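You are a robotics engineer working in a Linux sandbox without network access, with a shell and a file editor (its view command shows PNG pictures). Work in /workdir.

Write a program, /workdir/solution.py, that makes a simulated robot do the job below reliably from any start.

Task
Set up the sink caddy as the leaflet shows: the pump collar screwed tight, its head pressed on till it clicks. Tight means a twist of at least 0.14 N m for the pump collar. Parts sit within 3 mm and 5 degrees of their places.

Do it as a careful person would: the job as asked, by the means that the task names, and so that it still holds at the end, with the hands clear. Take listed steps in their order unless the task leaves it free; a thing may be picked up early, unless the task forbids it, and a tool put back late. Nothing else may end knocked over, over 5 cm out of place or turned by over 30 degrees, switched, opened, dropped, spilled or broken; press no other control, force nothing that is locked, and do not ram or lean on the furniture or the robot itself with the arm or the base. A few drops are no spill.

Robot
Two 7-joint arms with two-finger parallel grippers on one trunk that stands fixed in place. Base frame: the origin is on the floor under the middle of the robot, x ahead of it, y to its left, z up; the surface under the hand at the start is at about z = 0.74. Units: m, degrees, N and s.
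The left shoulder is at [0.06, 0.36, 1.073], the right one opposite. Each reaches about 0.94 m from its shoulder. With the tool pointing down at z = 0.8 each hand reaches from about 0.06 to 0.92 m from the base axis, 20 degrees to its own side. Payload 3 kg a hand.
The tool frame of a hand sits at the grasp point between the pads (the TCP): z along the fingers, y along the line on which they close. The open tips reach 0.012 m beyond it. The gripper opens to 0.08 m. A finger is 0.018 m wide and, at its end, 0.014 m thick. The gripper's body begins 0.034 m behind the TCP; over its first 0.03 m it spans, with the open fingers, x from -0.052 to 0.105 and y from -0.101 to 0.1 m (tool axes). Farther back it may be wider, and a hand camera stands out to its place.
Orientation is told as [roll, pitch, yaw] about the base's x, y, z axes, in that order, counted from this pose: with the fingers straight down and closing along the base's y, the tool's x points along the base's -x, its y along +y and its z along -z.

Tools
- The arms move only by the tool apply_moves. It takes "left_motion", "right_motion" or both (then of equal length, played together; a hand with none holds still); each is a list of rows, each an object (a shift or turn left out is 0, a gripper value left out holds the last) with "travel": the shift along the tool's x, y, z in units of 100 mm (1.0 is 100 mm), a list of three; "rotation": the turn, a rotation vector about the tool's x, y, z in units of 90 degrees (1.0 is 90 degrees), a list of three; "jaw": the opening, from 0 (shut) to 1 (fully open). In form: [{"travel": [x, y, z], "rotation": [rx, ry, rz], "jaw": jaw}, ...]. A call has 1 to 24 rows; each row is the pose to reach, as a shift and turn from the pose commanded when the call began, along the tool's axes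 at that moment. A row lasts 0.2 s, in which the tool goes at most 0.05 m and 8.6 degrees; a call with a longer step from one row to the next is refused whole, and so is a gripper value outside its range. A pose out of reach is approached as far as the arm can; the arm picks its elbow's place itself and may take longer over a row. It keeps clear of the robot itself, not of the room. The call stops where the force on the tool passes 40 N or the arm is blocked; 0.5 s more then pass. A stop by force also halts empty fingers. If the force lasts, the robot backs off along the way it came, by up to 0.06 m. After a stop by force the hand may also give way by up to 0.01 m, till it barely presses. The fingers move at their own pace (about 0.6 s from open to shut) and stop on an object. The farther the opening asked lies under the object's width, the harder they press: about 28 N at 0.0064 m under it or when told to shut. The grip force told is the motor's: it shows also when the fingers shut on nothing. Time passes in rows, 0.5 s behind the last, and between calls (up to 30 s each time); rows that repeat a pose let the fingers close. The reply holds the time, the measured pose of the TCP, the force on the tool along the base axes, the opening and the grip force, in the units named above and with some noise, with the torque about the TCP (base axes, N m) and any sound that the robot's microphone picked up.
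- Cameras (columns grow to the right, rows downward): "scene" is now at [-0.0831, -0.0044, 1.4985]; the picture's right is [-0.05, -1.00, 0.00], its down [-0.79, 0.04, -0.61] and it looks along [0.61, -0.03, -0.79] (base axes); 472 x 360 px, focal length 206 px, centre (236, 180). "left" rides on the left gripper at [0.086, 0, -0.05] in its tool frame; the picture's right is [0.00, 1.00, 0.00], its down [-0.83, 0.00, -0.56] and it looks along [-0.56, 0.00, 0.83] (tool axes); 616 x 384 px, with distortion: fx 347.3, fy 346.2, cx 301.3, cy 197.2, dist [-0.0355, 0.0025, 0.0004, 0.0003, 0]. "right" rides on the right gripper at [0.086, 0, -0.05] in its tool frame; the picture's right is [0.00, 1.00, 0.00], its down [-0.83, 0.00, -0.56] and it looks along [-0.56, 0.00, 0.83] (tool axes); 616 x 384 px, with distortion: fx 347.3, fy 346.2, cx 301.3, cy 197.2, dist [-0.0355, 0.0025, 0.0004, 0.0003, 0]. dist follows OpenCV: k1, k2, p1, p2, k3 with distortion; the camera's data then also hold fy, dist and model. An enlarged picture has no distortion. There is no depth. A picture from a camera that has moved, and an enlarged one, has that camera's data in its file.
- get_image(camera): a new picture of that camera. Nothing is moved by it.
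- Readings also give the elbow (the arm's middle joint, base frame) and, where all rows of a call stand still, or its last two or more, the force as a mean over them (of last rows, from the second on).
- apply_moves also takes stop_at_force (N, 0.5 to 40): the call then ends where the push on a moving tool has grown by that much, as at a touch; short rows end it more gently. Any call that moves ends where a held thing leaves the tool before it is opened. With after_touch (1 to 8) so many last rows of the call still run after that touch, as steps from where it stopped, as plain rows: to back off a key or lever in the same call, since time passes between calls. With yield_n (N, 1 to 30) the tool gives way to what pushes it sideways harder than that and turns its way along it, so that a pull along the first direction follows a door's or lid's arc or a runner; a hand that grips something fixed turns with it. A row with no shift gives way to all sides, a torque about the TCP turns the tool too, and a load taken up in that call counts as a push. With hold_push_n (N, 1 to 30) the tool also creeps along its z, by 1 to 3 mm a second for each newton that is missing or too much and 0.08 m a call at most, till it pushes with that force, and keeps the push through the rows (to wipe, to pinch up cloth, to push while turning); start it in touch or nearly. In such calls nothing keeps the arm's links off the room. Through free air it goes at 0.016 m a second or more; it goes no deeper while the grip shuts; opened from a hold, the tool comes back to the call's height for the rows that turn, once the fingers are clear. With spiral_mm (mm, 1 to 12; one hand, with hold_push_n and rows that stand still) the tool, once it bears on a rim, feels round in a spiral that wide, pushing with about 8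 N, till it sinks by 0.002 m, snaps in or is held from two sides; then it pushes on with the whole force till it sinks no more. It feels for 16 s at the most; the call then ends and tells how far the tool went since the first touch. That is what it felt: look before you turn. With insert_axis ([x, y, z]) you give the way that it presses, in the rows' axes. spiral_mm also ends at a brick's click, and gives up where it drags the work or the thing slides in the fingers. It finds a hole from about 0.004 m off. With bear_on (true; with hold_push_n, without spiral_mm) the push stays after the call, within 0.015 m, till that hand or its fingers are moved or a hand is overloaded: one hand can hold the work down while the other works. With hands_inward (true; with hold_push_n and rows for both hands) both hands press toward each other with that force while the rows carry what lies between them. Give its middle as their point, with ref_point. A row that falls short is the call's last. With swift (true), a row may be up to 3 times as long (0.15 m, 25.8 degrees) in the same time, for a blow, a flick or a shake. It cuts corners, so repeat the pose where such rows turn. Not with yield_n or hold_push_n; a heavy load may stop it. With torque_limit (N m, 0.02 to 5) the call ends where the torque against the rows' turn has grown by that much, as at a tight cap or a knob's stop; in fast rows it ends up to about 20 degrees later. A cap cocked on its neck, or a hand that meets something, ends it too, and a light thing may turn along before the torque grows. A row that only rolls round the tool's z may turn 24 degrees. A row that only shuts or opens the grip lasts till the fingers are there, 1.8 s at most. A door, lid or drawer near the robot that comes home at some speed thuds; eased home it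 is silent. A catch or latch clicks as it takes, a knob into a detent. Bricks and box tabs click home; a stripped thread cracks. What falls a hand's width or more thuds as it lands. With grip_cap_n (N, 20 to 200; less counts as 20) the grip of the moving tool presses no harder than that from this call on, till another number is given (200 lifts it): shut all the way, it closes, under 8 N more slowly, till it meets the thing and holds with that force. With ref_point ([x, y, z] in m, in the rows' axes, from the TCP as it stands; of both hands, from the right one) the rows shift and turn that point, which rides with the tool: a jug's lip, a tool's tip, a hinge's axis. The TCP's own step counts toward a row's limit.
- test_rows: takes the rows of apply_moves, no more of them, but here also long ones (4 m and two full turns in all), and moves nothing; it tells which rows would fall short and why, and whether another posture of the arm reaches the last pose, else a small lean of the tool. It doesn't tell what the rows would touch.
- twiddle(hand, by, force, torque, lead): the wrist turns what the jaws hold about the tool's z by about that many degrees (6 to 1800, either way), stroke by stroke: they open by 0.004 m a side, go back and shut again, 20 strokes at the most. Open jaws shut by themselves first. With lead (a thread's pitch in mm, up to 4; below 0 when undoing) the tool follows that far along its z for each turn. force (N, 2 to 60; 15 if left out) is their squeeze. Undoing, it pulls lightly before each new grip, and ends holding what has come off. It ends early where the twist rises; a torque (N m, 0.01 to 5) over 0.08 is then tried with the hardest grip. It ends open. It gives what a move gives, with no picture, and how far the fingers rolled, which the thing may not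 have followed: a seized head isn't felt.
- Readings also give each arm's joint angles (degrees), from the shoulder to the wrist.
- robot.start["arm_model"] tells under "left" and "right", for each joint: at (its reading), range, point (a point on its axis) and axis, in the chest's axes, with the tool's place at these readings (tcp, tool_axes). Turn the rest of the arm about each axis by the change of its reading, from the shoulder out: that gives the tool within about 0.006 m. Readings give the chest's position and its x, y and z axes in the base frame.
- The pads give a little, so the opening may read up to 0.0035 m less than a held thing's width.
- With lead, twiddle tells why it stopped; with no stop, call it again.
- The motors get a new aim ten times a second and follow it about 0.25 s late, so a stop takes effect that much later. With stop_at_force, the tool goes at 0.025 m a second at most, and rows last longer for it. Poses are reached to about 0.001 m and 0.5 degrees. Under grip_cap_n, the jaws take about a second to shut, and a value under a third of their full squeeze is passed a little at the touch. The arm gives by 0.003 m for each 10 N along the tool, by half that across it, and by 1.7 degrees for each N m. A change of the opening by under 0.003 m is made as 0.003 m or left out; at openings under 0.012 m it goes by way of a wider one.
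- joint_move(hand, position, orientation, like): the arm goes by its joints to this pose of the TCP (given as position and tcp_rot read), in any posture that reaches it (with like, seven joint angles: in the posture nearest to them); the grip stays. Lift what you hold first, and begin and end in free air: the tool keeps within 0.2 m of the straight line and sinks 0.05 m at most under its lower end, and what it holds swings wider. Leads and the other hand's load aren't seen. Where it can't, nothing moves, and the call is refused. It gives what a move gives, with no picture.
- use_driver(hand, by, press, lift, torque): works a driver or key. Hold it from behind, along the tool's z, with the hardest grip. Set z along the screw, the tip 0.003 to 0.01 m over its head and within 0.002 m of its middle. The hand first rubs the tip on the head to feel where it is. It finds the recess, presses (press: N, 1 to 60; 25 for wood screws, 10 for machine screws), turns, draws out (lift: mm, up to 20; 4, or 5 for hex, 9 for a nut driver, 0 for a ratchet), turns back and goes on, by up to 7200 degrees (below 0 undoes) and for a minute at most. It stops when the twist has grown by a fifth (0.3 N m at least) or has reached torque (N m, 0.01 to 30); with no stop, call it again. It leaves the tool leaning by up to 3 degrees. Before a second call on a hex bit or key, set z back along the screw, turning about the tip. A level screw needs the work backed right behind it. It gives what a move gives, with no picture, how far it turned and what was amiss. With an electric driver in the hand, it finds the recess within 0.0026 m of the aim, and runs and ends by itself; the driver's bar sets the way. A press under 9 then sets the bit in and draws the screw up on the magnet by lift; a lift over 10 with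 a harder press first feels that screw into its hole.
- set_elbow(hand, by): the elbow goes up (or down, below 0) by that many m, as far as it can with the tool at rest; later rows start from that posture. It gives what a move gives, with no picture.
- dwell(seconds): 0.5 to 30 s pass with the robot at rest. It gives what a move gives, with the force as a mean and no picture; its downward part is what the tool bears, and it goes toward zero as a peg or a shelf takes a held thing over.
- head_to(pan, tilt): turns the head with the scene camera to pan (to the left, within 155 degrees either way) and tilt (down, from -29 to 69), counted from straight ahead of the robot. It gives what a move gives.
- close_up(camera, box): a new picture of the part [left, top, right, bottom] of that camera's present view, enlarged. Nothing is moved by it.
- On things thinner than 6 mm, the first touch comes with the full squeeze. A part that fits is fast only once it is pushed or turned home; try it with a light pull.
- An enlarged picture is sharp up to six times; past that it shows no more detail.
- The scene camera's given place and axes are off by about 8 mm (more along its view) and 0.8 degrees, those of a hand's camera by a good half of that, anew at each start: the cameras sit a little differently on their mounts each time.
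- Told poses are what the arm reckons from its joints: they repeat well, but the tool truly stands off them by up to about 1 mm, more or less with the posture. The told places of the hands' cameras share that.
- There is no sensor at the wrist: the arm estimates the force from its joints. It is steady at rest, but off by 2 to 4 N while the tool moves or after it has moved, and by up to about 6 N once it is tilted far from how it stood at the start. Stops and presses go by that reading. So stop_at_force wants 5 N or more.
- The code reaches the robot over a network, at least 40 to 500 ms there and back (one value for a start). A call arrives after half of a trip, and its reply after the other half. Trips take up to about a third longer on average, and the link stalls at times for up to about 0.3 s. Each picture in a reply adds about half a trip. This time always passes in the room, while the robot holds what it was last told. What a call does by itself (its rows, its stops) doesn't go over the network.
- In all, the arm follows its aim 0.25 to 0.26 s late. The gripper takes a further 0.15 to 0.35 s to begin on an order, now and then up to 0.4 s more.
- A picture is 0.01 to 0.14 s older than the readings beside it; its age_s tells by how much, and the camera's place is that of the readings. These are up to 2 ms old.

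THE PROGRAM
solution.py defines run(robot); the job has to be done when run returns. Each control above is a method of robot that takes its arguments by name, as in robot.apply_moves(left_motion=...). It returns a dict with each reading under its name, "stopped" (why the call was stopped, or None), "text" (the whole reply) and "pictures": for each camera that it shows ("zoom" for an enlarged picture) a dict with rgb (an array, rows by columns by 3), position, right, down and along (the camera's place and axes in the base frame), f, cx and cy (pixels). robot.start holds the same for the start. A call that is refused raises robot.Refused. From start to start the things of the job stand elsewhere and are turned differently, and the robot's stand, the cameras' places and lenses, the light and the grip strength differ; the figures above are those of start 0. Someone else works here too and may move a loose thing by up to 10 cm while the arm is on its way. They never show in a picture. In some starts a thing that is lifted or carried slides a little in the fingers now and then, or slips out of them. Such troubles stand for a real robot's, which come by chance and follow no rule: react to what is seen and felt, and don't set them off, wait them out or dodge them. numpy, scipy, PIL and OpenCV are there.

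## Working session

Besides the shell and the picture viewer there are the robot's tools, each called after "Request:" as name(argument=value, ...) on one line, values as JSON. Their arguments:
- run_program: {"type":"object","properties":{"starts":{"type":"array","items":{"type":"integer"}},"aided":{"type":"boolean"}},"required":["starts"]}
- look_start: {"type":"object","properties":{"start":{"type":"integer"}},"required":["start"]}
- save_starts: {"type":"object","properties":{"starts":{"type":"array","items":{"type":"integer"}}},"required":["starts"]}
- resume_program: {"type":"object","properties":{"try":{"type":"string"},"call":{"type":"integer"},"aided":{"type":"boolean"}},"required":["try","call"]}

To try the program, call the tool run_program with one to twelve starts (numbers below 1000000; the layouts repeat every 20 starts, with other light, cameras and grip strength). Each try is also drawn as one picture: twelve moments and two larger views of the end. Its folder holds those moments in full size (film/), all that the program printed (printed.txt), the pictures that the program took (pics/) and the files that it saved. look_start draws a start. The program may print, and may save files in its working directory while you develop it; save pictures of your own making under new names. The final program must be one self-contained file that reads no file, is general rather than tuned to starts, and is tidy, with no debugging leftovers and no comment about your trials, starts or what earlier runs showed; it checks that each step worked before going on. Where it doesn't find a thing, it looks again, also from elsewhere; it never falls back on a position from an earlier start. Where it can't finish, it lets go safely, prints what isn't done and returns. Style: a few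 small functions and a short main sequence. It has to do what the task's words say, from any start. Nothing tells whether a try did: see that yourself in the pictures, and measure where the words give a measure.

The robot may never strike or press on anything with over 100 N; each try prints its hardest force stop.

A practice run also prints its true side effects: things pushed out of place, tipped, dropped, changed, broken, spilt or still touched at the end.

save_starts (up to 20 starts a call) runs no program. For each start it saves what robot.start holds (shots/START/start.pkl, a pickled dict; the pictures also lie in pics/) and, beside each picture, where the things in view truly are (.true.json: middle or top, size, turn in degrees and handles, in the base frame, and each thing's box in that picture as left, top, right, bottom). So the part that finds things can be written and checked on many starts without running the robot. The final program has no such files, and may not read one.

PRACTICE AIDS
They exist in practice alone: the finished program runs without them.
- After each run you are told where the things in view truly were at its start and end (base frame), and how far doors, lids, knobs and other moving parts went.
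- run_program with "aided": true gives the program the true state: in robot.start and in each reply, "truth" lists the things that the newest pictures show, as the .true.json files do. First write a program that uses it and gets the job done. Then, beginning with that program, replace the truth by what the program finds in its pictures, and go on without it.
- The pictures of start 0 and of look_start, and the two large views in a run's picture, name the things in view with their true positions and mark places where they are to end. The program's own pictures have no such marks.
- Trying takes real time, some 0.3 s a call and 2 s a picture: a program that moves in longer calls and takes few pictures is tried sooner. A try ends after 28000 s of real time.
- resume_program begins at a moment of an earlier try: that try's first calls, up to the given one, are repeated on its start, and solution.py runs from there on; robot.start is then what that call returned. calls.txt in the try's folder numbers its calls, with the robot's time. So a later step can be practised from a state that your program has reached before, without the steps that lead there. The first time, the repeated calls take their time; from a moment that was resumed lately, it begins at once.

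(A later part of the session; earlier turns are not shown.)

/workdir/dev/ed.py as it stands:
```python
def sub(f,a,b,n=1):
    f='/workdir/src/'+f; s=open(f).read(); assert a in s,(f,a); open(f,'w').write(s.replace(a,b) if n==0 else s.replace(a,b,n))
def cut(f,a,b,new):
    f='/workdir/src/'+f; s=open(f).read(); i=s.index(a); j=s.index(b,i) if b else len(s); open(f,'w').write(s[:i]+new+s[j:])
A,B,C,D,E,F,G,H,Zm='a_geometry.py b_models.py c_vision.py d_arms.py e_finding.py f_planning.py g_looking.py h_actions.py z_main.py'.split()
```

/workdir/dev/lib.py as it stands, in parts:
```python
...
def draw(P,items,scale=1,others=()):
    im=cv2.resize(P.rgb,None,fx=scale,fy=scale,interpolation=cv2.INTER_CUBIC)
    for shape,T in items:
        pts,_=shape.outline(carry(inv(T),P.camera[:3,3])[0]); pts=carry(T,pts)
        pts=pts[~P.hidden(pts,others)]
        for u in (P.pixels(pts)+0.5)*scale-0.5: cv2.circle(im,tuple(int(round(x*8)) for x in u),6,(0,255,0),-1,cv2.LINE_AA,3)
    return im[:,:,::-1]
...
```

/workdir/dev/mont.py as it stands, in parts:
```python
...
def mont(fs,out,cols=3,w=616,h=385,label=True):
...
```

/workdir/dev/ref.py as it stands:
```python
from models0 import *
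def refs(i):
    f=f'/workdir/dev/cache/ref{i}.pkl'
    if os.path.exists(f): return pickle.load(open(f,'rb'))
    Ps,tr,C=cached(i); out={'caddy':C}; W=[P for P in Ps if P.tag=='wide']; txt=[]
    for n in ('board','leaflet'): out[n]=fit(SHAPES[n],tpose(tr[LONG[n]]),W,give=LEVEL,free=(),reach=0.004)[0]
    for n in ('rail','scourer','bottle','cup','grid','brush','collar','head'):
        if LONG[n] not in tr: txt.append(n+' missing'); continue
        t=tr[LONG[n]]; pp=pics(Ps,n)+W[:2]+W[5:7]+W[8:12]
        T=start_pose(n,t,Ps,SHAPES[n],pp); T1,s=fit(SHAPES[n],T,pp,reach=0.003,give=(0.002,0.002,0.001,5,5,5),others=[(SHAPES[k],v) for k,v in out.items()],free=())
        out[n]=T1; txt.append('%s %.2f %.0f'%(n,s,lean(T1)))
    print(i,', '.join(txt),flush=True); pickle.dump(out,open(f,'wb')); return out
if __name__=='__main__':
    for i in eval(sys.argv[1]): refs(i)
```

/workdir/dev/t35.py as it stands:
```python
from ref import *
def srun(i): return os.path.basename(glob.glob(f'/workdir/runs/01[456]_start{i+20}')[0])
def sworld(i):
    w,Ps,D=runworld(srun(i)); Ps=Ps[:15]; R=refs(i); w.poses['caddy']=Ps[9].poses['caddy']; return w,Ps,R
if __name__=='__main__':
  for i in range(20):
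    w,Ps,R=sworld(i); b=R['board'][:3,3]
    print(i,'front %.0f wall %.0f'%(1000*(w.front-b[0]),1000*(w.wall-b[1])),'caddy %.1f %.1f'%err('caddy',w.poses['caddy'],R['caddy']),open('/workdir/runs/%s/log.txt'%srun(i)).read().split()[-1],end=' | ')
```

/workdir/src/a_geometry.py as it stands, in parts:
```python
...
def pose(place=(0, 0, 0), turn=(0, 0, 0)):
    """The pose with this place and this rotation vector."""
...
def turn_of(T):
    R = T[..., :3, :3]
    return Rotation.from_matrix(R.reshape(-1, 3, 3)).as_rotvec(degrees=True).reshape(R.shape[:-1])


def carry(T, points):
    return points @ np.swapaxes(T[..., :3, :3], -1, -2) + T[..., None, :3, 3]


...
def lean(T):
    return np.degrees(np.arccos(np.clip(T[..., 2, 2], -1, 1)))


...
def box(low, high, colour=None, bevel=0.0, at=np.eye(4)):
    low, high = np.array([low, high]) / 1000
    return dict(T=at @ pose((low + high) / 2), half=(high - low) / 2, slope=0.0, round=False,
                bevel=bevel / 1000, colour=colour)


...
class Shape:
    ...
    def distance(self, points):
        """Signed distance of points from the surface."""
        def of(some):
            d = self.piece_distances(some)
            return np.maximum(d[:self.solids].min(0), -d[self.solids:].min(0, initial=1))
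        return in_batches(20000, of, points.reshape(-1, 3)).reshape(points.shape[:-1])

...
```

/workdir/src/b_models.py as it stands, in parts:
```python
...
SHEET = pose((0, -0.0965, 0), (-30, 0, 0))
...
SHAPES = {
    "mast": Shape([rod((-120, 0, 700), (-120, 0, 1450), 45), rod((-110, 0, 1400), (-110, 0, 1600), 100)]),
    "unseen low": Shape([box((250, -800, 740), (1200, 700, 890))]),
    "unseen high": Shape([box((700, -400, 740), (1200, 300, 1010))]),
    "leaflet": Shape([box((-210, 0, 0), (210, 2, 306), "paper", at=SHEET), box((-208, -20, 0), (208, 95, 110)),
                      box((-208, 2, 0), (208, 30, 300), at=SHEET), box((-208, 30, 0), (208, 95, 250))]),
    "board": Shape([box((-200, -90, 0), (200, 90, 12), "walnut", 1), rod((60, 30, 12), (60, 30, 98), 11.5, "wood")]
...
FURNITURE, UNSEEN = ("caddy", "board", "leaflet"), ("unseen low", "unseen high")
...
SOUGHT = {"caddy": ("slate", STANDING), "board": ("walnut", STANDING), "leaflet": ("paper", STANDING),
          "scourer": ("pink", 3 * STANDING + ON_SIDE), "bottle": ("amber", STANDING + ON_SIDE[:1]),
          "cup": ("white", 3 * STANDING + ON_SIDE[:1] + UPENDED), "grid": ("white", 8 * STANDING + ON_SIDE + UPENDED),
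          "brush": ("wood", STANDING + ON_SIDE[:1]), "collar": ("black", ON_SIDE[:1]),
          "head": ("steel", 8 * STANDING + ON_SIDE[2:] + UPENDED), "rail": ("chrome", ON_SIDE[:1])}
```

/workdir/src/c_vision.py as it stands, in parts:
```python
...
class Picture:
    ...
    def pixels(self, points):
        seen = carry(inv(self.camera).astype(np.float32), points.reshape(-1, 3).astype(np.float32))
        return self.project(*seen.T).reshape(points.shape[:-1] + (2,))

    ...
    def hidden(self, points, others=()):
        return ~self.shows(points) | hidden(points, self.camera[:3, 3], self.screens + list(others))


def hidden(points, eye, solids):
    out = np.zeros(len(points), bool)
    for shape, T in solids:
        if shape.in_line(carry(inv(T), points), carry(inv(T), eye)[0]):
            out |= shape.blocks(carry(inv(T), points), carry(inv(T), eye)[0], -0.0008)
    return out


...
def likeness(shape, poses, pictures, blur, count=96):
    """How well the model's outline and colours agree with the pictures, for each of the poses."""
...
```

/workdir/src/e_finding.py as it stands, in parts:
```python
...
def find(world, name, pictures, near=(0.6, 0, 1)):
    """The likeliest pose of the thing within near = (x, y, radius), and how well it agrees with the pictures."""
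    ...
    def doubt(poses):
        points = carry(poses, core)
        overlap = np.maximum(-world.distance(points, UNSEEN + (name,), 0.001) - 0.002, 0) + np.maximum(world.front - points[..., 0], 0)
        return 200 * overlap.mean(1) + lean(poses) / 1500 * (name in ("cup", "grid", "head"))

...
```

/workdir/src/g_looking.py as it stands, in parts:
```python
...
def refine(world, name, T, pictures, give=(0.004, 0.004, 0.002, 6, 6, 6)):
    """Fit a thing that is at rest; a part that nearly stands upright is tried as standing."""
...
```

View /workdir/m.png

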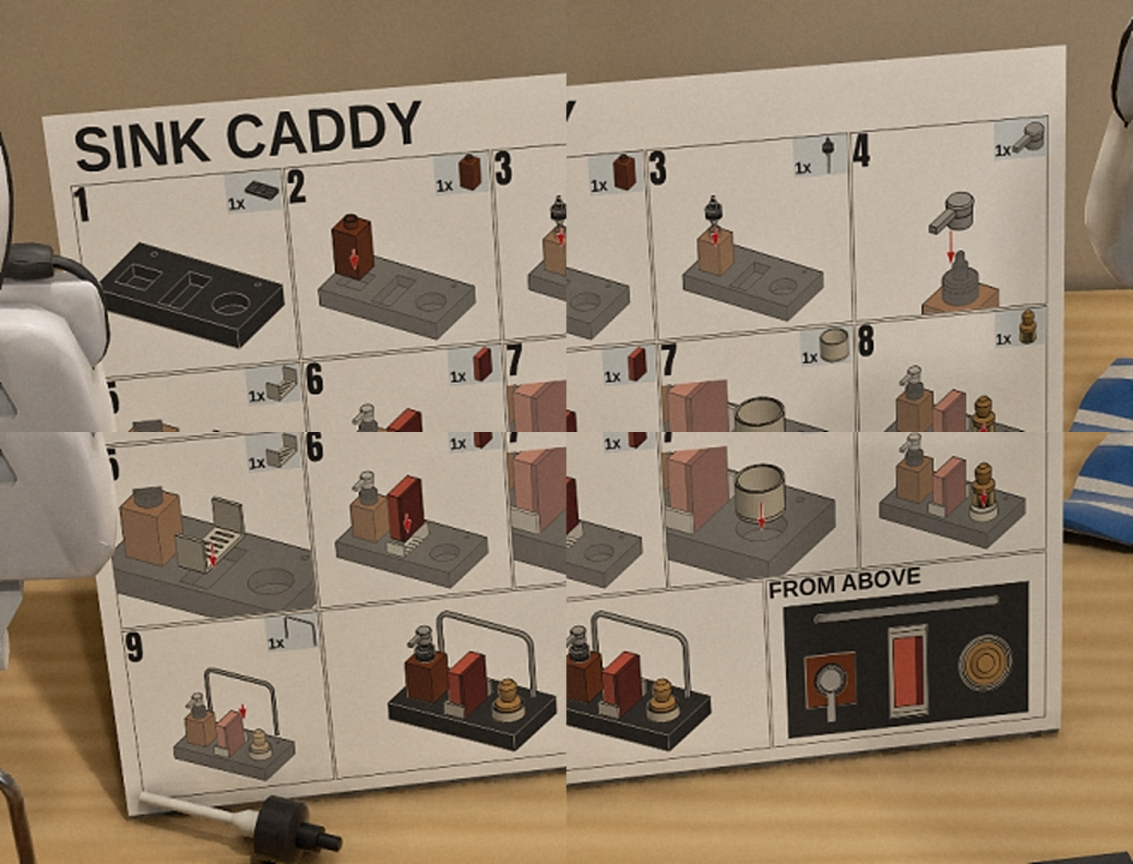

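```bash
cd /workdir/dev && cat > t36.py <<'EOF'
from t35 import *
for i in eval(sys.argv[1]):
    w,Ps,R=sworld(i); t=time.time(); ahead=[Ps[2]]; pictures=Ps[:2]+Ps[3:]; txt=[]
    w.poses.update(dict.fromkeys(UNSEEN, np.eye(4)))
    for name, views, near in (("board", pictures, (0.55, 0.2, 0.4)), ("leaflet", pictures[:2] + 3 * ahead, (0.85, 0, 0.35))):
        T,s=find(w, name, views, near); T,s2=refine(w,name,T,views); w.poses[name]=T; e=err(name,T,R[name]); txt.append('%s %.2f %.2f %.1f/%.1f'%(name[:3],s,s2,*e))
    for name in UNSEEN: del w.poses[name]
    T,s2=refine(w, "rail", w.poses["board"] @ pose((-0.08, 0.07, 0.012)), pictures); w.poses['rail']=T; txt.append('rail %.2f %.1f/%.1f'%(s2,*err('rail',T,R['rail'])))
    for name in ("scourer", "bottle", "cup", "grid", "brush", "collar", "head"):
        T, s = find(w, name, pictures, (0.55, 0.15, 0.5)); T,s2=refine(w,name,T,pictures); w.poses[name]=T
        e=err(name,T,R[name]) if name in R else (-1,-1); txt.append('%s %.2f %.2f %.1f/%.0f%s'%(name[:3],s,s2,*e,' <<<' if e[0]>3 or e[1]>8 else ''))
    print(i,' | '.join(txt),'%.0fs'%(time.time()-t),flush=True)
EOF
export OPENBLAS_NUM_THREADS=1; (python3 t36.py "range(0,20,2)" > /tmp/o1.txt 2>&1 &) ; timeout 560 python3 t36.py "range(1,20,2)" > /tmp/o2.txt 2>&1; sleep 10; cat /tmp/o1.txt /tmp/o2.txt
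```

```text
0 boa 0.79 0.48 0.6/0.1 | lea 0.31 0.09 35.0/18.7 | rail 0.49 1.0/0.7 | sco 0.92 0.56 0.2/1 | bot 0.94 0.58 0.9/1 | cup 0.87 0.69 0.2/0 | gri 0.82 0.63 0.5/0 | bru 0.75 0.53 0.8/1 | col 0.59 0.49 0.7/1 | hea 0.65 0.27 351.4/159 <<< 61s
2 boa 0.85 0.57 0.8/0.1 | lea 0.41 0.13 15.5/2.3 | rail 0.46 1.0/0.5 | sco 0.90 0.50 1.1/0 | bot 0.86 0.62 1.2/0 | cup 0.98 0.62 1.4/0 | gri 0.89 0.59 0.5/1 | bru 0.67 0.47 0.9/0 | col 0.70 0.45 1.3/3 | hea 0.75 0.42 0.8/1 58s
4 boa 0.81 0.55 1.2/0.1 | lea 0.36 0.10 103.7/5.1 | rail 0.49 1.7/0.4 | sco 0.93 0.51 0.9/0 | bot 1.00 0.60 2.1/1 | cup 0.85 0.60 1.0/0 | gri 0.83 0.57 1.9/1 | bru 0.70 0.44 0.9/0 | col 0.61 0.46 1.7/0 | hea 0.71 0.37 229.9/120 <<< 62s
6 boa 0.73 0.46 1.1/0.1 | lea 0.50 0.34 19.5/0.1 | rail 0.47 0.9/1.0 | sco 0.90 0.58 1.6/0 | bot 0.92 0.58 0.8/1 | cup 0.85 0.60 1.7/0 | gri 0.77 0.62 1.6/1 | bru 0.69 0.48 1.6/1 | col 0.57 0.48 0.7/0 | hea 0.76 0.45 0.4/3 53s
8 boa 0.72 0.53 0.8/0.1 | lea 0.38 0.27 18.1/0.1 | rail 0.43 1.4/0.4 | sco 0.90 0.55 1.5/0 | bot 0.92 0.57 0.9/1 | cup 0.89 0.68 1.6/0 | gri 0.81 0.57 1.9/1 | bru 0.74 0.51 1.4/0 | col 0.57 0.44 1.4/1 | hea 0.76 0.44 0.9/4 43s
10 boa 0.80 0.52 0.9/0.2 | lea 0.44 0.35 15.3/0.1 | rail 0.46 1.6/0.4 | sco 0.88 0.55 1.5/1 | bot 1.03 0.65 2.0/2 | cup 0.74 0.62 1.3/0 | gri 0.81 0.59 1.3/1 | bru 0.59 0.45 1.3/0 | col 0.63 0.49 1.5/1 | hea 0.68 0.45 1.5/2 63s
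12 boa 0.83 0.47 2.8/0.2 | lea 0.39 0.10 105.4/5.8 | rail 0.45 2.0/0.4 | sco 0.93 0.53 2.0/0 | bot 0.95 0.57 2.6/0 | cup 0.85 0.60 2.4/2 | gri 0.91 0.61 2.3/1 | bru 0.69 0.47 2.1/1 | col 0.57 0.45 2.2/0 | hea 0.72 0.40 2.1/2 50s
14 boa 0.85 0.51 1.0/0.1 | lea 0.41 0.29 16.7/0.2 | rail 0.48 1.2/0.1 | sco 0.92 0.58 1.9/0 | bot 0.91 0.56 1.4/1 | cup 0.88 0.64 1.1/0 | gri 0.92 0.63 1.4/1 | bru 0.80 0.48 1.2/0 | col 0.67 0.46 0.8/2 | hea 0.74 0.44 0.8/2 44s
16 boa 0.75 0.55 0.5/0.1 | lea 0.33 0.29 17.5/0.3 | rail 0.47 1.4/0.6 | sco 0.91 0.58 0.7/1 | bot 0.93 0.58 0.7/1 | cup 0.91 0.70 1.2/0 | gri 0.82 0.60 0.4/0 | bru 0.62 0.47 1.2/1 | col 0.58 0.50 1.5/1 | hea 0.78 0.42 1.3/3 57s
18 boa 0.84 0.50 0.8/0.1 | lea 0.39 0.19 15.3/1.4 | rail 0.44 0.7/0.5 | sco 0.93 0.52 0.8/0 | bot 0.97 0.58 1.0/0 | cup 0.75 0.59 1.0/1 | gri 0.75 0.53 1.2/1 | bru 0.69 0.45 0.7/0 | col 0.64 0.53 0.9/0 | hea 0.63 0.39 2.2/12 <<< 55s
1 boa 0.78 0.48 0.8/0.1 | lea 0.56 0.43 19.1/0.0 | rail 0.54 1.1/0.2 | sco 0.92 0.61 1.5/0 | bot 0.90 0.67 1.3/1 | cup 0.81 0.67 0.6/0 | gri 0.89 0.67 1.5/0 | bru 0.78 0.49 0.8/0 | col 0.59 0.45 1.3/0 | hea 0.75 0.39 1.7/2 56s
3 boa 0.82 0.59 0.8/0.1 | lea 0.49 0.32 17.1/0.3 | rail 0.52 0.9/0.3 | sco 0.92 0.57 0.5/0 | bot 0.92 0.63 0.6/1 | cup 0.84 0.75 0.8/0 | gri 0.76 0.61 1.1/1 | bru 0.58 0.48 0.7/0 | col 0.59 0.58 1.3/1 | hea 0.77 0.44 0.4/2 58s
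5 boa 0.89 0.56 1.9/0.2 | lea 0.40 0.08 17.8/6.0 | rail 0.51 1.6/0.2 | sco 0.95 0.60 0.9/0 | bot 0.96 0.65 1.8/1 | cup 0.87 0.74 1.5/0 | gri 0.81 0.61 1.5/0 | bru 0.59 0.42 1.0/1 | col 0.61 0.50 2.1/1 | hea 0.64 0.33 253.3/162 <<< 64s
7 boa 0.76 0.49 1.5/0.1 | lea 0.39 0.29 18.5/0.0 | rail 0.50 0.9/0.3 | sco 0.86 0.60 1.5/0 | bot 0.92 0.68 0.9/1 | cup 0.93 0.68 1.7/0 | gri 0.81 0.58 1.6/1 | bru 0.69 0.51 1.7/0 | col 0.59 0.44 1.1/2 | hea 0.76 0.45 1.6/3 57s
9 boa 0.75 0.43 1.0/0.1 | lea 0.57 0.49 19.4/0.2 | rail 0.42 2.0/0.3 | sco 0.86 0.50 1.0/1 | bot 0.93 0.56 1.1/1 | cup 0.88 0.61 0.7/0 | gri 0.79 0.57 1.5/3 | bru 0.78 0.46 0.7/0 | col 0.62 0.46 0.9/3 | hea 0.72 0.39 0.8/3 51s
11 boa 0.81 0.55 0.3/0.1 | lea 0.38 0.30 17.6/0.2 | rail 0.46 0.6/0.2 | sco 0.90 0.51 0.9/1 | bot 0.95 0.62 0.7/2 | cup 0.80 0.58 0.9/0 | gri 0.87 0.59 1.2/0 | bru 0.72 0.49 0.6/1 | col 0.58 0.47 1.1/1 | hea 0.78 0.42 1.0/2 60s
13 boa 0.87 0.48 1.3/0.2 | lea 0.53 0.32 18.4/0.3 | rail 0.51 1.8/0.5 | sco 0.93 0.59 1.2/0 | bot 0.51 0.48 15.3/179 <<< | cup 0.87 0.71 1.4/0 | gri 0.88 0.68 1.0/0 | bru 0.69 0.53 1.0/1 | col 0.57 0.48 0.6/1 | hea 0.72 0.40 1.1/3 51s
15 boa 0.85 0.52 0.5/0.2 | lea 0.46 0.32 16.1/0.4 | rail 0.48 1.4/0.4 | sco 0.89 0.53 0.5/1 | bot 0.95 0.57 1.3/2 | cup 0.85 0.61 1.9/0 | gri 0.79 0.59 1.3/1 | bru 0.76 0.51 0.9/0 | col 0.48 0.50 2.3/2 | hea 0.73 0.42 1.3/3 44s
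17 boa 0.79 0.60 0.5/0.1 | lea 0.42 0.22 15.2/2.3 | rail 0.49 1.1/0.4 | sco 0.94 0.52 0.8/1 | bot 0.94 0.58 0.2/1 | cup 0.90 0.72 1.0/0 | gri 0.85 0.60 1.4/1 | bru 0.66 0.47 1.2/1 | col 0.62 0.51 0.7/0 | hea 0.66 0.41 0.8/2 55s
19 boa 0.88 0.55 0.5/0.1 | lea 0.59 0.48 20.8/0.4 | rail 0.49 0.6/0.5 | sco 0.94 0.61 1.0/1 | bot 0.99 0.63 0.9/1 | cup 0.81 0.60 1.0/0 | gri 0.80 0.61 1.6/1 | bru 0.62 0.44 1.1/1 | col 0.65 0.53 1.0/1 | hea 0.78 0.44 0.9/3 54s
```

```bash
cd /workdir/dev && cat > t37.py <<'EOF'
from t35 import *
ims=[]
for i in (0,4,12,5,2,18):
    w,Ps,R=sworld(i); ahead=[Ps[2]]; pictures=Ps[:2]+Ps[3:]
    w.poses.update(dict.fromkeys(UNSEEN, np.eye(4)))
    views=pictures[:2] + 3 * ahead
    T,s=find(w, 'leaflet', views, (0.85,0,0.35)); T,s2=refine(w,'leaflet',T,views)
    print(i,T[:3,3],turn_of(T)[2],R['leaflet'][:3,3],turn_of(R['leaflet'])[2], R['caddy'][:3,3])
    ims.append(draw(Ps[2],[(SHAPES['leaflet'],T)]))
mont(ims,'../m.png',3,500,312)
EOF
export OPENBLAS_NUM_THREADS=1; python3 t37.py
```

```text
0 [ 0.8077 -0.0776  0.755 ] -83.36906779884333 [ 0.844  -0.0885  0.7401] -82.9613661451939 [ 0.5678 -0.198   0.7399]
4 [ 0.912  -0.0561  0.755 ] -92.84176792618135 [ 0.8989 -0.0533  0.7401] -90.4450324408099 [ 0.6047 -0.2099  0.7399]
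12 [ 0.8535 -0.0681  0.755 ] -85.16602409748036 [ 0.8936 -0.0807  0.74  ] -84.85976942263945 [ 0.582  -0.2236  0.7394]
5 [ 0.8991 -0.0752  0.755 ] -93.13069043957111 [ 0.8902 -0.079   0.74  ] -87.46910645865678 [ 0.5947 -0.2161  0.7398]
2 [ 0.8826 -0.0756  0.755 ] -87.833324426039 [ 0.8926 -0.0768  0.74  ] -87.68983921934947 [ 0.5793 -0.2253  0.7397]
18 [ 0.9213 -0.116   0.755 ] -84.44973237541063 [ 0.9166 -0.1106  0.7401] -89.97809440969257 [ 0.6202 -0.2299  0.7399]
```

View /workdir/m.png

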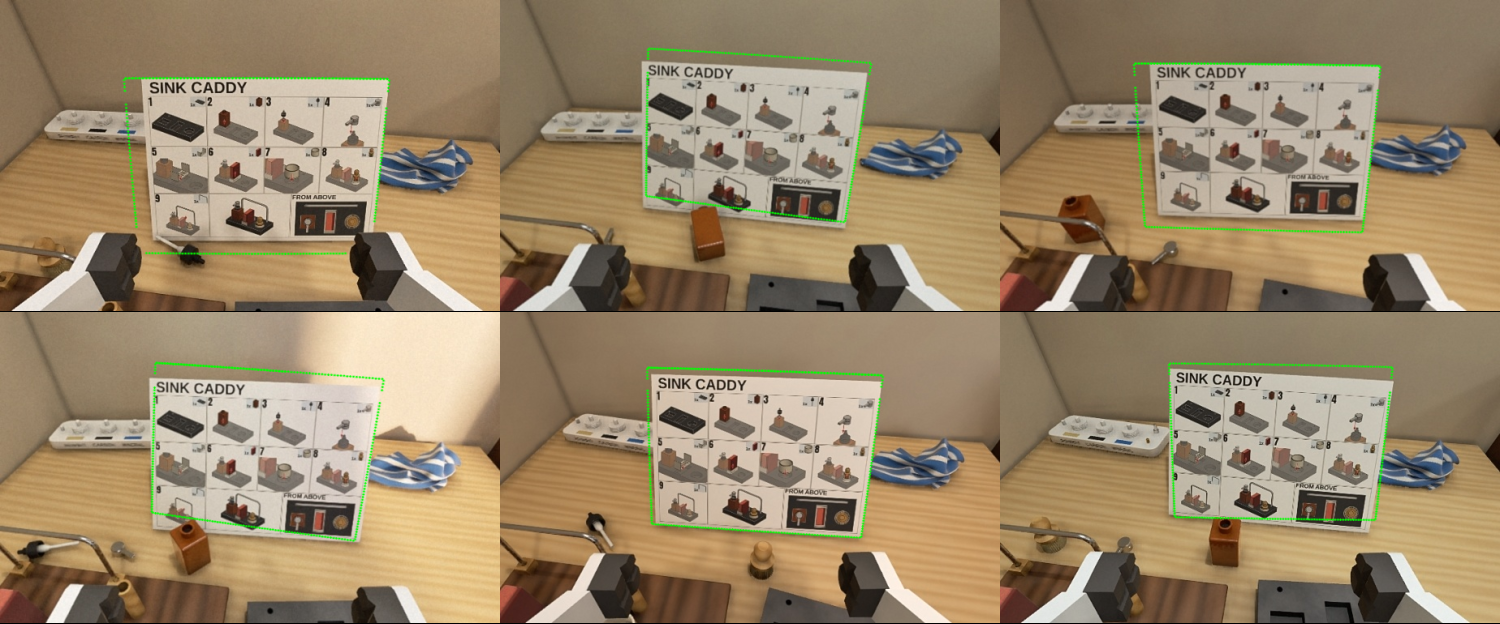

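```bash
cd /workdir/dev && python3 - <<'EOF'
from ed import *
sub(B,'box((-208, 2, 0), (208, 30, 300), at=SHEET)','box((-208, 2, 20), (208, 30, 300), at=SHEET)')
EOF
cat > t37.py <<'EOF'
from t35 import *
for i in range(20):
    w,Ps,R=sworld(i); ahead=[Ps[2]]; pictures=Ps[:2]+Ps[3:]
    w.poses.update(dict.fromkeys(UNSEEN, np.eye(4)))
    views=pictures[:2] + 3 * ahead
    T,s=find(w, 'leaflet', views, (0.85,0,0.35)); T,s2=refine(w,'leaflet',T,views)
    print(i,'%.2f %.2f %.1f/%.1f'%(s,s2,*err('leaflet',T,R['leaflet'])),end=' | ',flush=True)
EOF
cat > t38.py <<'EOF'
from t35 import *
ims=[]
for i,name in ((0,'head'),(4,'head'),(5,'head'),(18,'head'),(13,'bottle')):
    w,Ps,R=sworld(i); pictures=Ps[:2]+Ps[3:]; w.poses.update({k:v for k,v in R.items() if k not in(name,'head')})
    T, s = find(w, name, pictures, (0.55, 0.15, 0.5)); T,s2=refine(w,name,T,pictures); print(i,name,s,s2,T[:3,3],lean(T),R[name][:3,3],lean(R[name]), refine(w,name,R[name],pictures)[1], likeness(SHAPES[name],R[name][None],pictures,0.001))
    for TT in (T,R[name]):
        m=carry(TT,SHAPES[name].middle); vs=[P for P in pictures if not P.hidden(m).any()]
        for P in [vs[0],vs[len(vs)//2],vs[-1]]:
            u=(P.pixels(m)[0]*3).astype(int); im=np.pad(draw(P,[(SHAPES[name],TT)] if TT is T else [],3),((120,120),(120,120),(0,0))); ims.append(np.ascontiguousarray(im[u[1]:u[1]+240,u[0]:u[0]+240]))
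mont(ims,'../m.png',6,200,200)
EOF
export OPENBLAS_NUM_THREADS=1; python3 t37.py & python3 t38.py; wait
```

```text
0 0.72 0.68 5.8/0.4 | 1 0.85 0.44 1.7/0.0 | 2 0.75 0.64 6.9/0.1 | 3 0.72 0.54 2.2/0.4 | 4 0.60 0.65 6.7/0.0 | 5 0.55 0.53 9.2/0.4 | 6 0.78 0.61 9.2/0.2 | 7 0.69 0.66 7.8/0.1 | 8 0.69 0.64 7.5/0.1 | 9 0.81 0.66 5.4/0.2 | 10 0.70 0.42 2.6/0.3 | 11 0.64 0.63 6.9/0.1 | 12 0.69 0.66 6.8/0.4 | 13 0.76 0.64 7.0/0.1 | 14 0.74 0.60 5.6/0.3 | 15 0.68 0.64 4.7/0.3 | 16 0.67 0.63 7.0/0.5 | 17 0.75 0.65 4.9/0.2 | 18 0.76 0.69 6.6/0.0 | 19 0.88 0.49 3.1/0.4 | 0 head 0.6389256078942587 0.4039472852904969 [ 0.4604 -0.0547  0.7498] 26.282030406873112 [ 0.4599 -0.0542  0.7489] 28.938969872765732 0.41902545771321054 [0.6779]
4 head 0.6348817943031698 0.389778059010651 [0.6946 0.1912 0.7399] 0.003439452433895904 [0.6946 0.1909 0.7398] 1.8541139555418233 0.3898979247569664 [0.629]
5 head 0.6446997584548914 0.3949181250674207 [0.7229 0.173  0.74  ] 0.005299037391230643 [0.7239 0.1716 0.7399] 2.619324291304989 0.3987891343115357 [0.6355]
18 head 0.6659446491781279 0.4300168410410853 [0.7298 0.1588 0.7402] 0.00643265361598568 [0.7301 0.1591 0.7401] 2.64513614616329 0.43004789240842334 [0.6481]
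13 bottle 0.4840954561678396 0.2660969932949403 [0.4239 0.1956 0.7468] 15.368286022543185 [0.4461 0.1866 0.7652] 90.49701396207892 0.607386450769698 [0.953]
```

View /workdir/m.png

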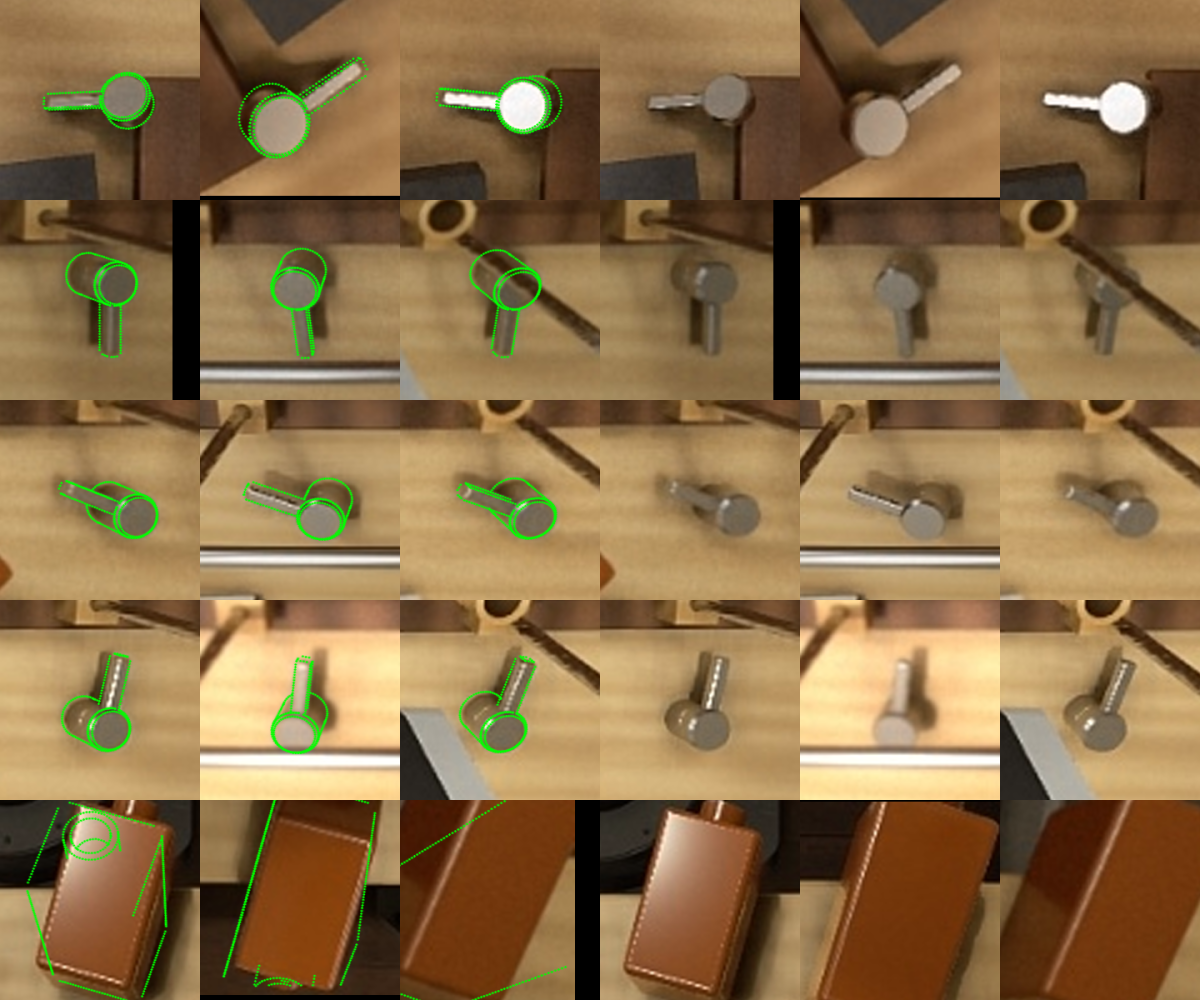

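```bash
cd /workdir/dev && cat > t37.py <<'EOF'
from t35 import *
ims=[]
for i in (0,6,8):
    w,Ps,R=sworld(i); ahead=[Ps[2]]; pictures=Ps[:2]+Ps[3:]
    w.poses.update(dict.fromkeys(UNSEEN, np.eye(4)))
    views=pictures[:2] + 3 * ahead
    T,s=find(w, 'leaflet', views, (0.85,0,0.35)); T,s2=refine(w,'leaflet',T,views)
    print(1000*(T[:3,3]-R['leaflet'][:3,3]))
    for TT in (T,R['leaflet']):
        im=draw(Ps[2],[(SHAPES['leaflet'],TT)],2); ims.append(im[120:700,300:1050])
    im=draw(Ps[0],[(SHAPES['leaflet'],T)],1); ims.append(im)
mont(ims,'../m.png',3,560,430)
EOF
export OPENBLAS_NUM_THREADS=1; python3 t37.py
```

```text
[-5.465  -1.711   0.8245]
[-9.1517  0.2045  1.5529]
[-7.3356  0.0025  1.6088]
```

View /workdir/m.png

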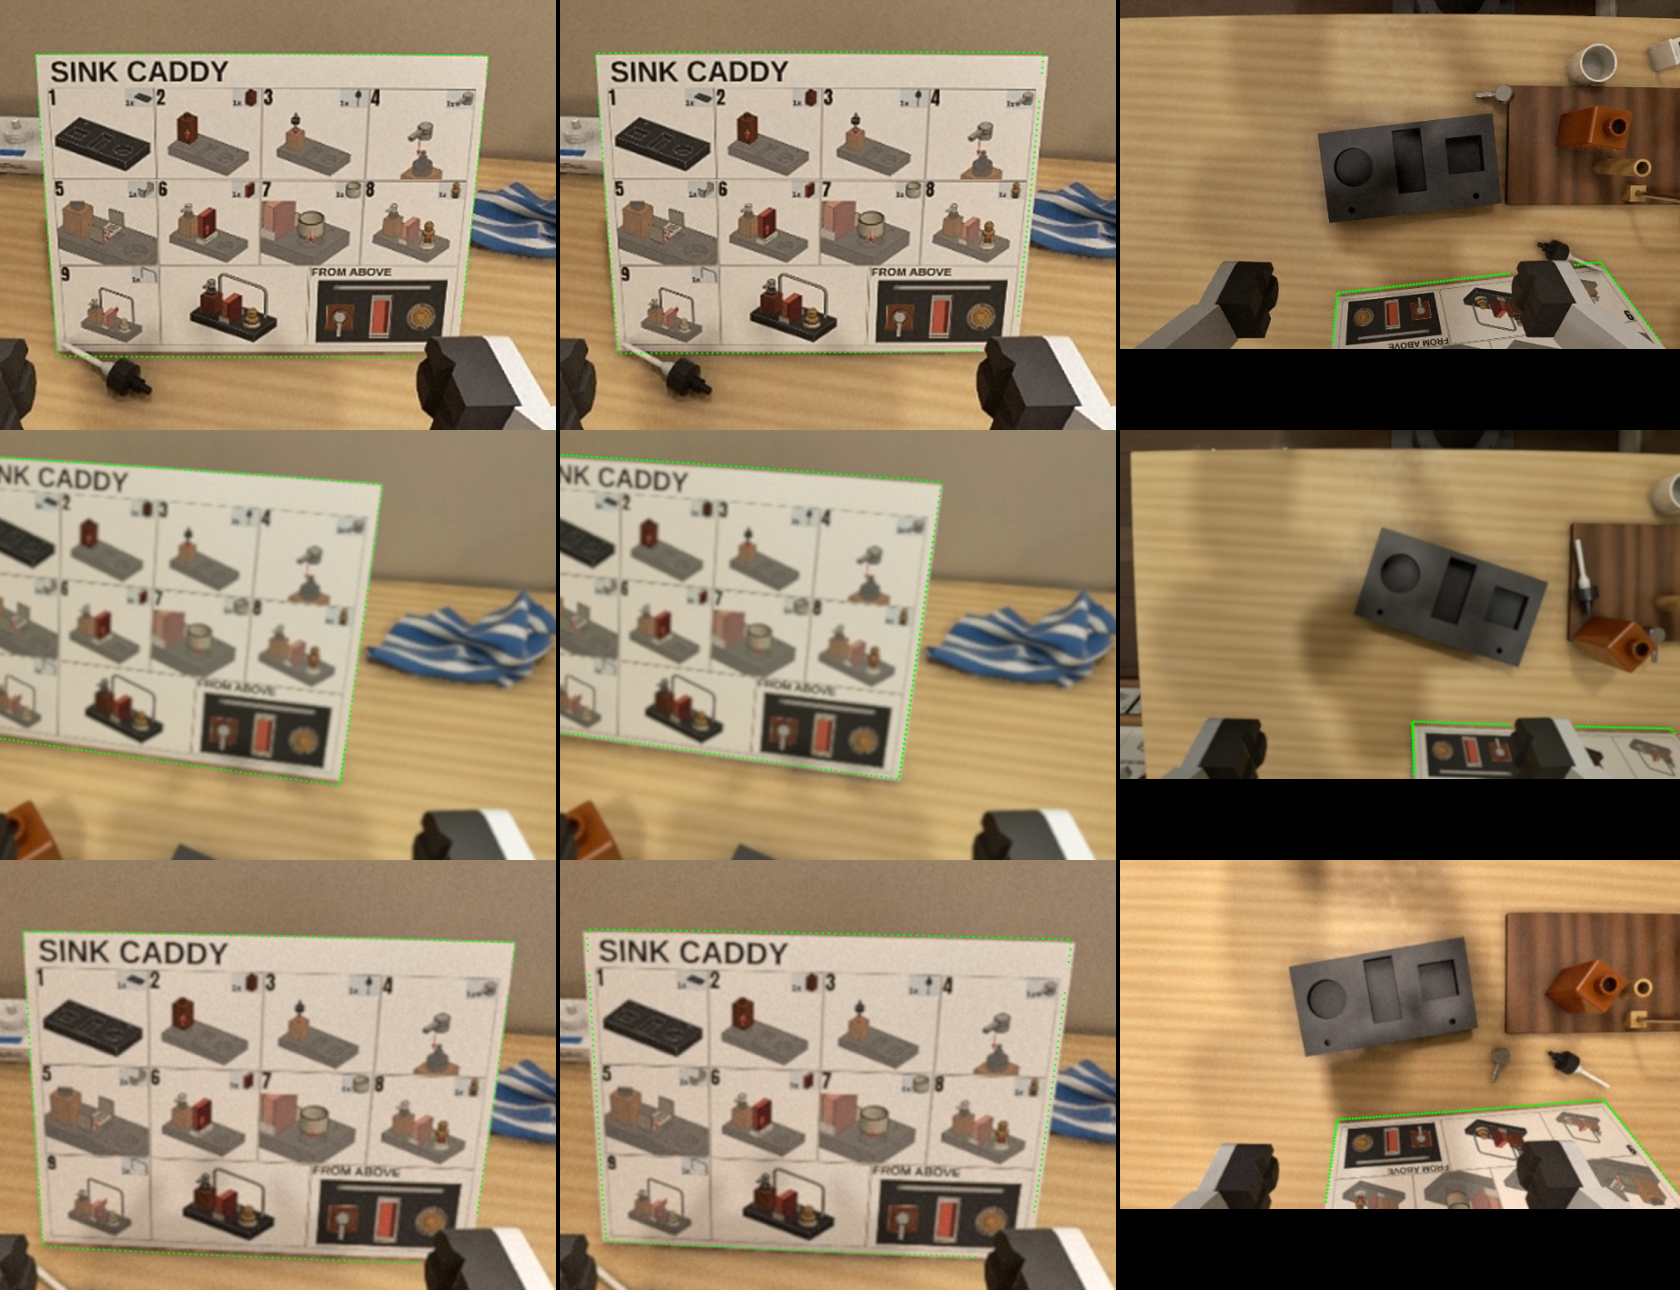

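```bash
cd /workdir && grep -h -E "jaw" runs/01[1-4]_start*/log.txt | awk '{for(i=1;i<=NF;i++) if($i=="w") print $(i+1), $(i+2)}' | awk '$2>20{printf "%s ", $1}' | fold -w 180; echo; grep -h -i -E "left the|slip|leaves|lost" runs/01[1-4]_start*/log.txt runs/01[1-4]_start*/calls.txt | cut -c1-260 | head -8; grep -h -E "twidd" runs/01[1-3]_start*/log.txt | cut -c1-500 | head -4; grep -h "heard" runs/01[1-3]_start*/log.txt | cut -c1-300 | head -8; ls runs/012_start0
```

```text
0.0502 0.004 0.0149 0.0531 0.0307 0.0501 0.0041 0.0136 0.0519 0.03 0.0069 0.0501 0.004 0.0137 0.0502 0.0125 0.0323 0.0 0.004 0.0535 0.0502 0.0322 0.0248 0.004 0.053 0.05 0.0185 0.0
318 0.0248 0.0038 0.0038 0.0501 0.0125 0.0231 0.004 0.007 0.0068 0.0069 0.007 
 421.9 #198     apply l 5   p [0.5434, 0.3945, 0.8602] F [0.7, -2.6, 0.6] w 0.0 29.7 stopped in row 4 (left hand): the held thing left the tool; the commanded pose is now the measured one {"left joints allow a turn about the tool's z of": [260.0, -160.0], 'sto
 648.5 #411     apply r 1   p [0.5562, -0.1946, 0.8704] F [0.2, 0.4, -2.8] w 0.0597 2.8  the held thing left the tool 
 615.6 #391     apply r 1 jaw  p [0.536, 0.2452, 0.8251] F [-1.5, 0.1, 2.5] w 0.0158 13.9  the held thing left the tool 
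 597.2 #302     apply l 5   p [0.4506, -0.188, 0.847] F [-0.7, 0.8, -2.4] w 0.0 24.7  the held thing left the tool 
 607.2 #378     apply l 1 jaw  p [0.5049, 0.3446, 0.824] F [0.3, -1.0, 2.1] w 0.0202 4.4  the held thing left the tool 
 393.3 #203     twidd r 0  {'by': 720, 'force': 20, 'torque': 0.2, 'lead': 3} p [0.5481, -0.1195, 0.8513] F [0.5, -0.8, -1.4] w 0.0508 0.1 the twist at the wrist rose to the torque asked for {'fingers rolled': 662.0, 'strokes': 6}
 354.0 #196     twidd r 0  {'by': 720, 'force': 20, 'torque': 0.2, 'lead': 3} p [0.5852, -0.1457, 0.8998] F [-0.6, 0.6, -1.6] w 0.0 7.6 the jaws are shut, and hold nothing {'fingers rolled': 0.0, 'strokes': 0}
 440.7 #200     twidd r 0  {'by': 720, 'force': 20, 'torque': 0.2, 'lead': 3} p [0.6046, -0.0761, 0.8517] F [0.2, 1.3, -0.9] w 0.0508 0.1 the twist at the wrist rose to the torque asked for {'fingers rolled': 701.0, 'strokes': 7}
 387.0 #190     twidd r 0  {'by': 720, 'force': 20, 'torque': 0.2, 'lead': 3} p [0.5727, -0.0551, 0.8686] F [1.9, -0.1, 1.1] w 0.0484 0.1 the twist at the wrist rose to the torque asked for {'fingers rolled': 701.0, 'strokes': 7}
 521.1 #254     apply l 12  {'hold_push_n': 28} p [0.6057, -0.078, 0.8836] F [-4.0, 6.5, 27.6] w 0.0248 31.6  {'heard': 'snap'}
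 463.4 #250     apply l 12  {'hold_push_n': 28} p [0.5712, -0.0555, 0.8878] F [0.9, 2.5, 28.8] w 0.0231 42.2  {'heard': 'snap'}
calls.txt
data.pkl
film
film.png
log.txt
o016.jpg
o017.jpg
o018.jpg
o019.jpg
o020.jpg
o021.jpg
o022.jpg
o023.jpg
o024.jpg
o025.jpg
o026.jpg
o027.jpg
o028.jpg
o029.jpg
o030.jpg
o031.jpg
o034.jpg
o035.jpg
o036.jpg
o037.jpg
o039.jpg
o040.jpg
o041.jpg
o042.jpg
o043.jpg
o044.jpg
o045.jpg
o046.jpg
o047.jpg
o048.jpg
o049.jpg
o050.jpg
o051.jpg
o052.jpg
o053.jpg
o054.jpg
o055.jpg
o056.jpg
o059.jpg
o060.jpg
o061.jpg
o063.jpg
o065.jpg
o066.jpg
o067.jpg
o068.jpg
o070.jpg
o071.jpg
o072.jpg
o073.jpg
o074.jpg
o075.jpg
o076.jpg
o077.jpg
o078.jpg
o079.jpg
o080.jpg
o081.jpg
o082.jpg
o083.jpg
o084.jpg
o085.jpg
o086.jpg
o087.jpg
o088.jpg
o089.jpg
o092.jpg
o093.jpg
o094.jpg
o095.jpg
o097.jpg
o098.jpg
o099.jpg
o100.jpg
o101.jpg
o102.jpg
o103.jpg
o104.jpg
o105.jpg
o106.jpg
o107.jpg
o108.jpg
o109.jpg
o110.jpg
o111.jpg
o112.jpg
o113.jpg
o114.jpg
o115.jpg
o116.jpg
o117.jpg
o120.jpg
o121.jpg
o122.jpg
o123.jpg
o125.jpg
o126.jpg
o127.jpg
o129.jpg
o130.jpg
o131.jpg
o132.jpg
o133.jpg
o134.jpg
o135.jpg
o136.jpg
o137.jpg
o138.jpg
o139.jpg
o140.jpg
o141.jpg
o142.jpg
o143.jpg
o144.jpg
o145.jpg
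o146.jpg
o147.jpg
o148.jpg
o149.jpg
o150.jpg
o151.jpg
o152.jpg
o153.jpg
o154.jpg
o155.jpg
o156.jpg
o157.jpg
o158.jpg
o159.jpg
o160.jpg
o161.jpg
o162.jpg
o163.jpg
o164.jpg
o165.jpg
o166.jpg
o167.jpg
o168.jpg
o169.jpg
o172.jpg
o173.jpg
o174.jpg
o175.jpg
o177.jpg
pics
printed.txt
solution.py
```

```bash
cd /workdir/dev && cp -r ../src ../bak/src3 && python3 - <<'EOF'
from ed import *
sub(E,'''        overlap = np.maximum(-world.distance(points, UNSEEN + (name,), 0.001) - 0.002, 0) + np.maximum(world.front - points[..., 0], 0)
        return 200 * overlap.mean(1) + lean(poses) / 1500 * (name in ("cup", "grid", "head"))''',
'''        overlap = np.maximum(-world.distance(points, UNSEEN + (name,), 0.001) - 0.002, 0).mean(1)
        overhang = np.maximum(world.front - points[..., 0].mean(1), 0)
        return 200 * (overlap + overhang) + lean(poses) / 1500 * (name in ("cup", "grid", "head"))''')
EOF
cat > t39.py <<'EOF'
from t35 import *
# best false candidate when the true one is covered
for i in eval(sys.argv[1]):
    w,Ps,R=sworld(i); pictures=Ps[:2]+Ps[3:]; txt=[]
    w.poses.update(dict.fromkeys(UNSEEN, np.eye(4))); views=Ps[:2]+3*[Ps[2]]
    L=refine(w,'leaflet',find(w,'leaflet',views,(0.85,0,0.35))[0],views)[0]
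    w.poses={'mast':np.eye(4),**R,'leaflet':L}
    for name in ("scourer", "bottle", "cup", "grid", "brush", "collar", "head","rail"):
        if name not in R: continue
        SHAPES['x']=SHAPES[name]; SOUGHT['x']=SOUGHT[name]; w.poses['x']=R[name]
        T, s = find(w, name, pictures, (0.55, 0.0, 0.7)); T,s2=refine(w,name,T,pictures); del w.poses['x']
        txt.append('%s %.2f %.2f (%.2f %.2f)'%(name[:3],s,s2,*T[:2,3]))
    print(i,' | '.join(txt),flush=True)
EOF
export OPENBLAS_NUM_THREADS=1; (python3 t39.py "(0,2,4,6,8)" > /tmp/o1.txt 2>&1 &) ; timeout 560 python3 t39.py "(1,3,5,7,13)" > /tmp/o2.txt 2>&1; sleep 10; cat /tmp/o1.txt /tmp/o2.txt
```

```text
0 sco 0.31 0.20 (0.54 -0.08) | bot 0.23 0.12 (0.57 -0.08) | cup 0.30 0.38 (0.75 -0.70) | gri 0.41 0.65 (0.98 -0.41) | bru 0.58 0.20 (0.74 -0.11) | col 0.19 0.16 (0.33 0.23) | hea 0.61 0.44 (0.88 -0.42) | rai 0.57 0.28 (0.53 0.08)
2 sco 0.25 0.08 (0.63 -0.16) | bot 0.32 0.12 (0.56 -0.23) | cup 0.45 0.66 (0.57 0.10) | gri 0.33 0.40 (0.99 -0.46) | bru 0.56 0.10 (0.79 -0.13) | col 0.31 0.17 (0.38 -0.57) | hea 0.61 0.31 (0.37 -0.47) | rai 0.58 0.15 (0.59 0.20)
4 sco 0.32 0.11 (0.64 -0.14) | bot 0.37 0.10 (0.60 -0.21) | cup 0.52 0.14 (0.83 0.13) | gri 0.67 0.30 (0.82 -0.04) | bru 0.46 0.16 (0.78 -0.15) | col 0.46 0.14 (0.81 -0.09) | hea 0.61 0.13 (0.81 -0.09) | rai 0.57 0.28 (0.59 0.21)
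6 sco 0.33 0.42 (0.90 -0.63) | bot 0.45 0.73 (0.89 -0.62) | cup 0.45 0.53 (0.77 -0.65) | gri 0.48 0.23 (0.79 -0.67) | bru 0.55 0.09 (0.76 0.13) | col 0.31 0.21 (0.73 -0.67) | hea 0.62 0.39 (0.88 -0.30) | rai 0.53 0.33 (0.53 0.19)
1 sco 0.34 0.59 (0.62 0.27) | bot 0.28 0.35 (0.98 0.32) | cup 0.52 0.82 (0.99 0.28) | gri 0.44 0.72 (0.96 0.29) | bru 0.57 0.15 (0.85 -0.13) | col 0.31 0.17 (0.43 -0.65) | hea 0.56 0.31 (0.51 0.54) | rai 0.55 0.20 (0.62 0.10)
3 sco 0.41 0.11 (0.66 -0.08) | bot 0.44 0.51 (0.95 -0.59) | cup 0.47 0.63 (0.82 -0.69) | gri 0.35 0.17 (0.82 -0.68) | bru 0.56 0.15 (0.79 -0.06) | col 0.28 0.16 (0.78 -0.68) | hea 0.55 0.42 (0.93 -0.35) | rai 0.58 0.23 (0.58 0.26)
5 sco 0.33 0.14 (0.62 -0.14) | bot 0.27 0.10 (0.59 -0.22) | cup 0.46 0.76 (0.51 -0.02) | gri 0.40 0.56 (1.02 -0.43) | bru 0.51 0.10 (0.78 -0.13) | col 0.24 0.19 (0.39 0.26) | hea 0.54 0.45 (0.92 -0.43) | rai 0.60 0.27 (0.59 0.09)
7 sco 0.26 0.53 (0.35 -0.43) | bot 0.42 0.36 (0.88 -0.65) | cup 0.46 0.60 (0.77 -0.68) | gri 0.43 0.25 (0.80 -0.67) | bru 0.66 0.16 (0.70 0.03) | col 0.27 0.18 (0.73 -0.67) | hea 0.57 0.42 (0.88 -0.36) | rai 0.56 0.23 (0.53 0.26)
13 sco 0.27 0.20 (0.61 0.43) | bot 0.26 0.15 (0.90 -0.64) | cup 0.41 0.32 (0.85 -0.65) | gri 0.39 0.28 (1.06 -0.39) | bru 0.54 0.10 (0.78 0.09) | col 0.30 0.19 (0.79 -0.68) | hea 0.54 0.45 (0.93 -0.39) | rai 0.59 0.24 (0.58 0.26)
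```

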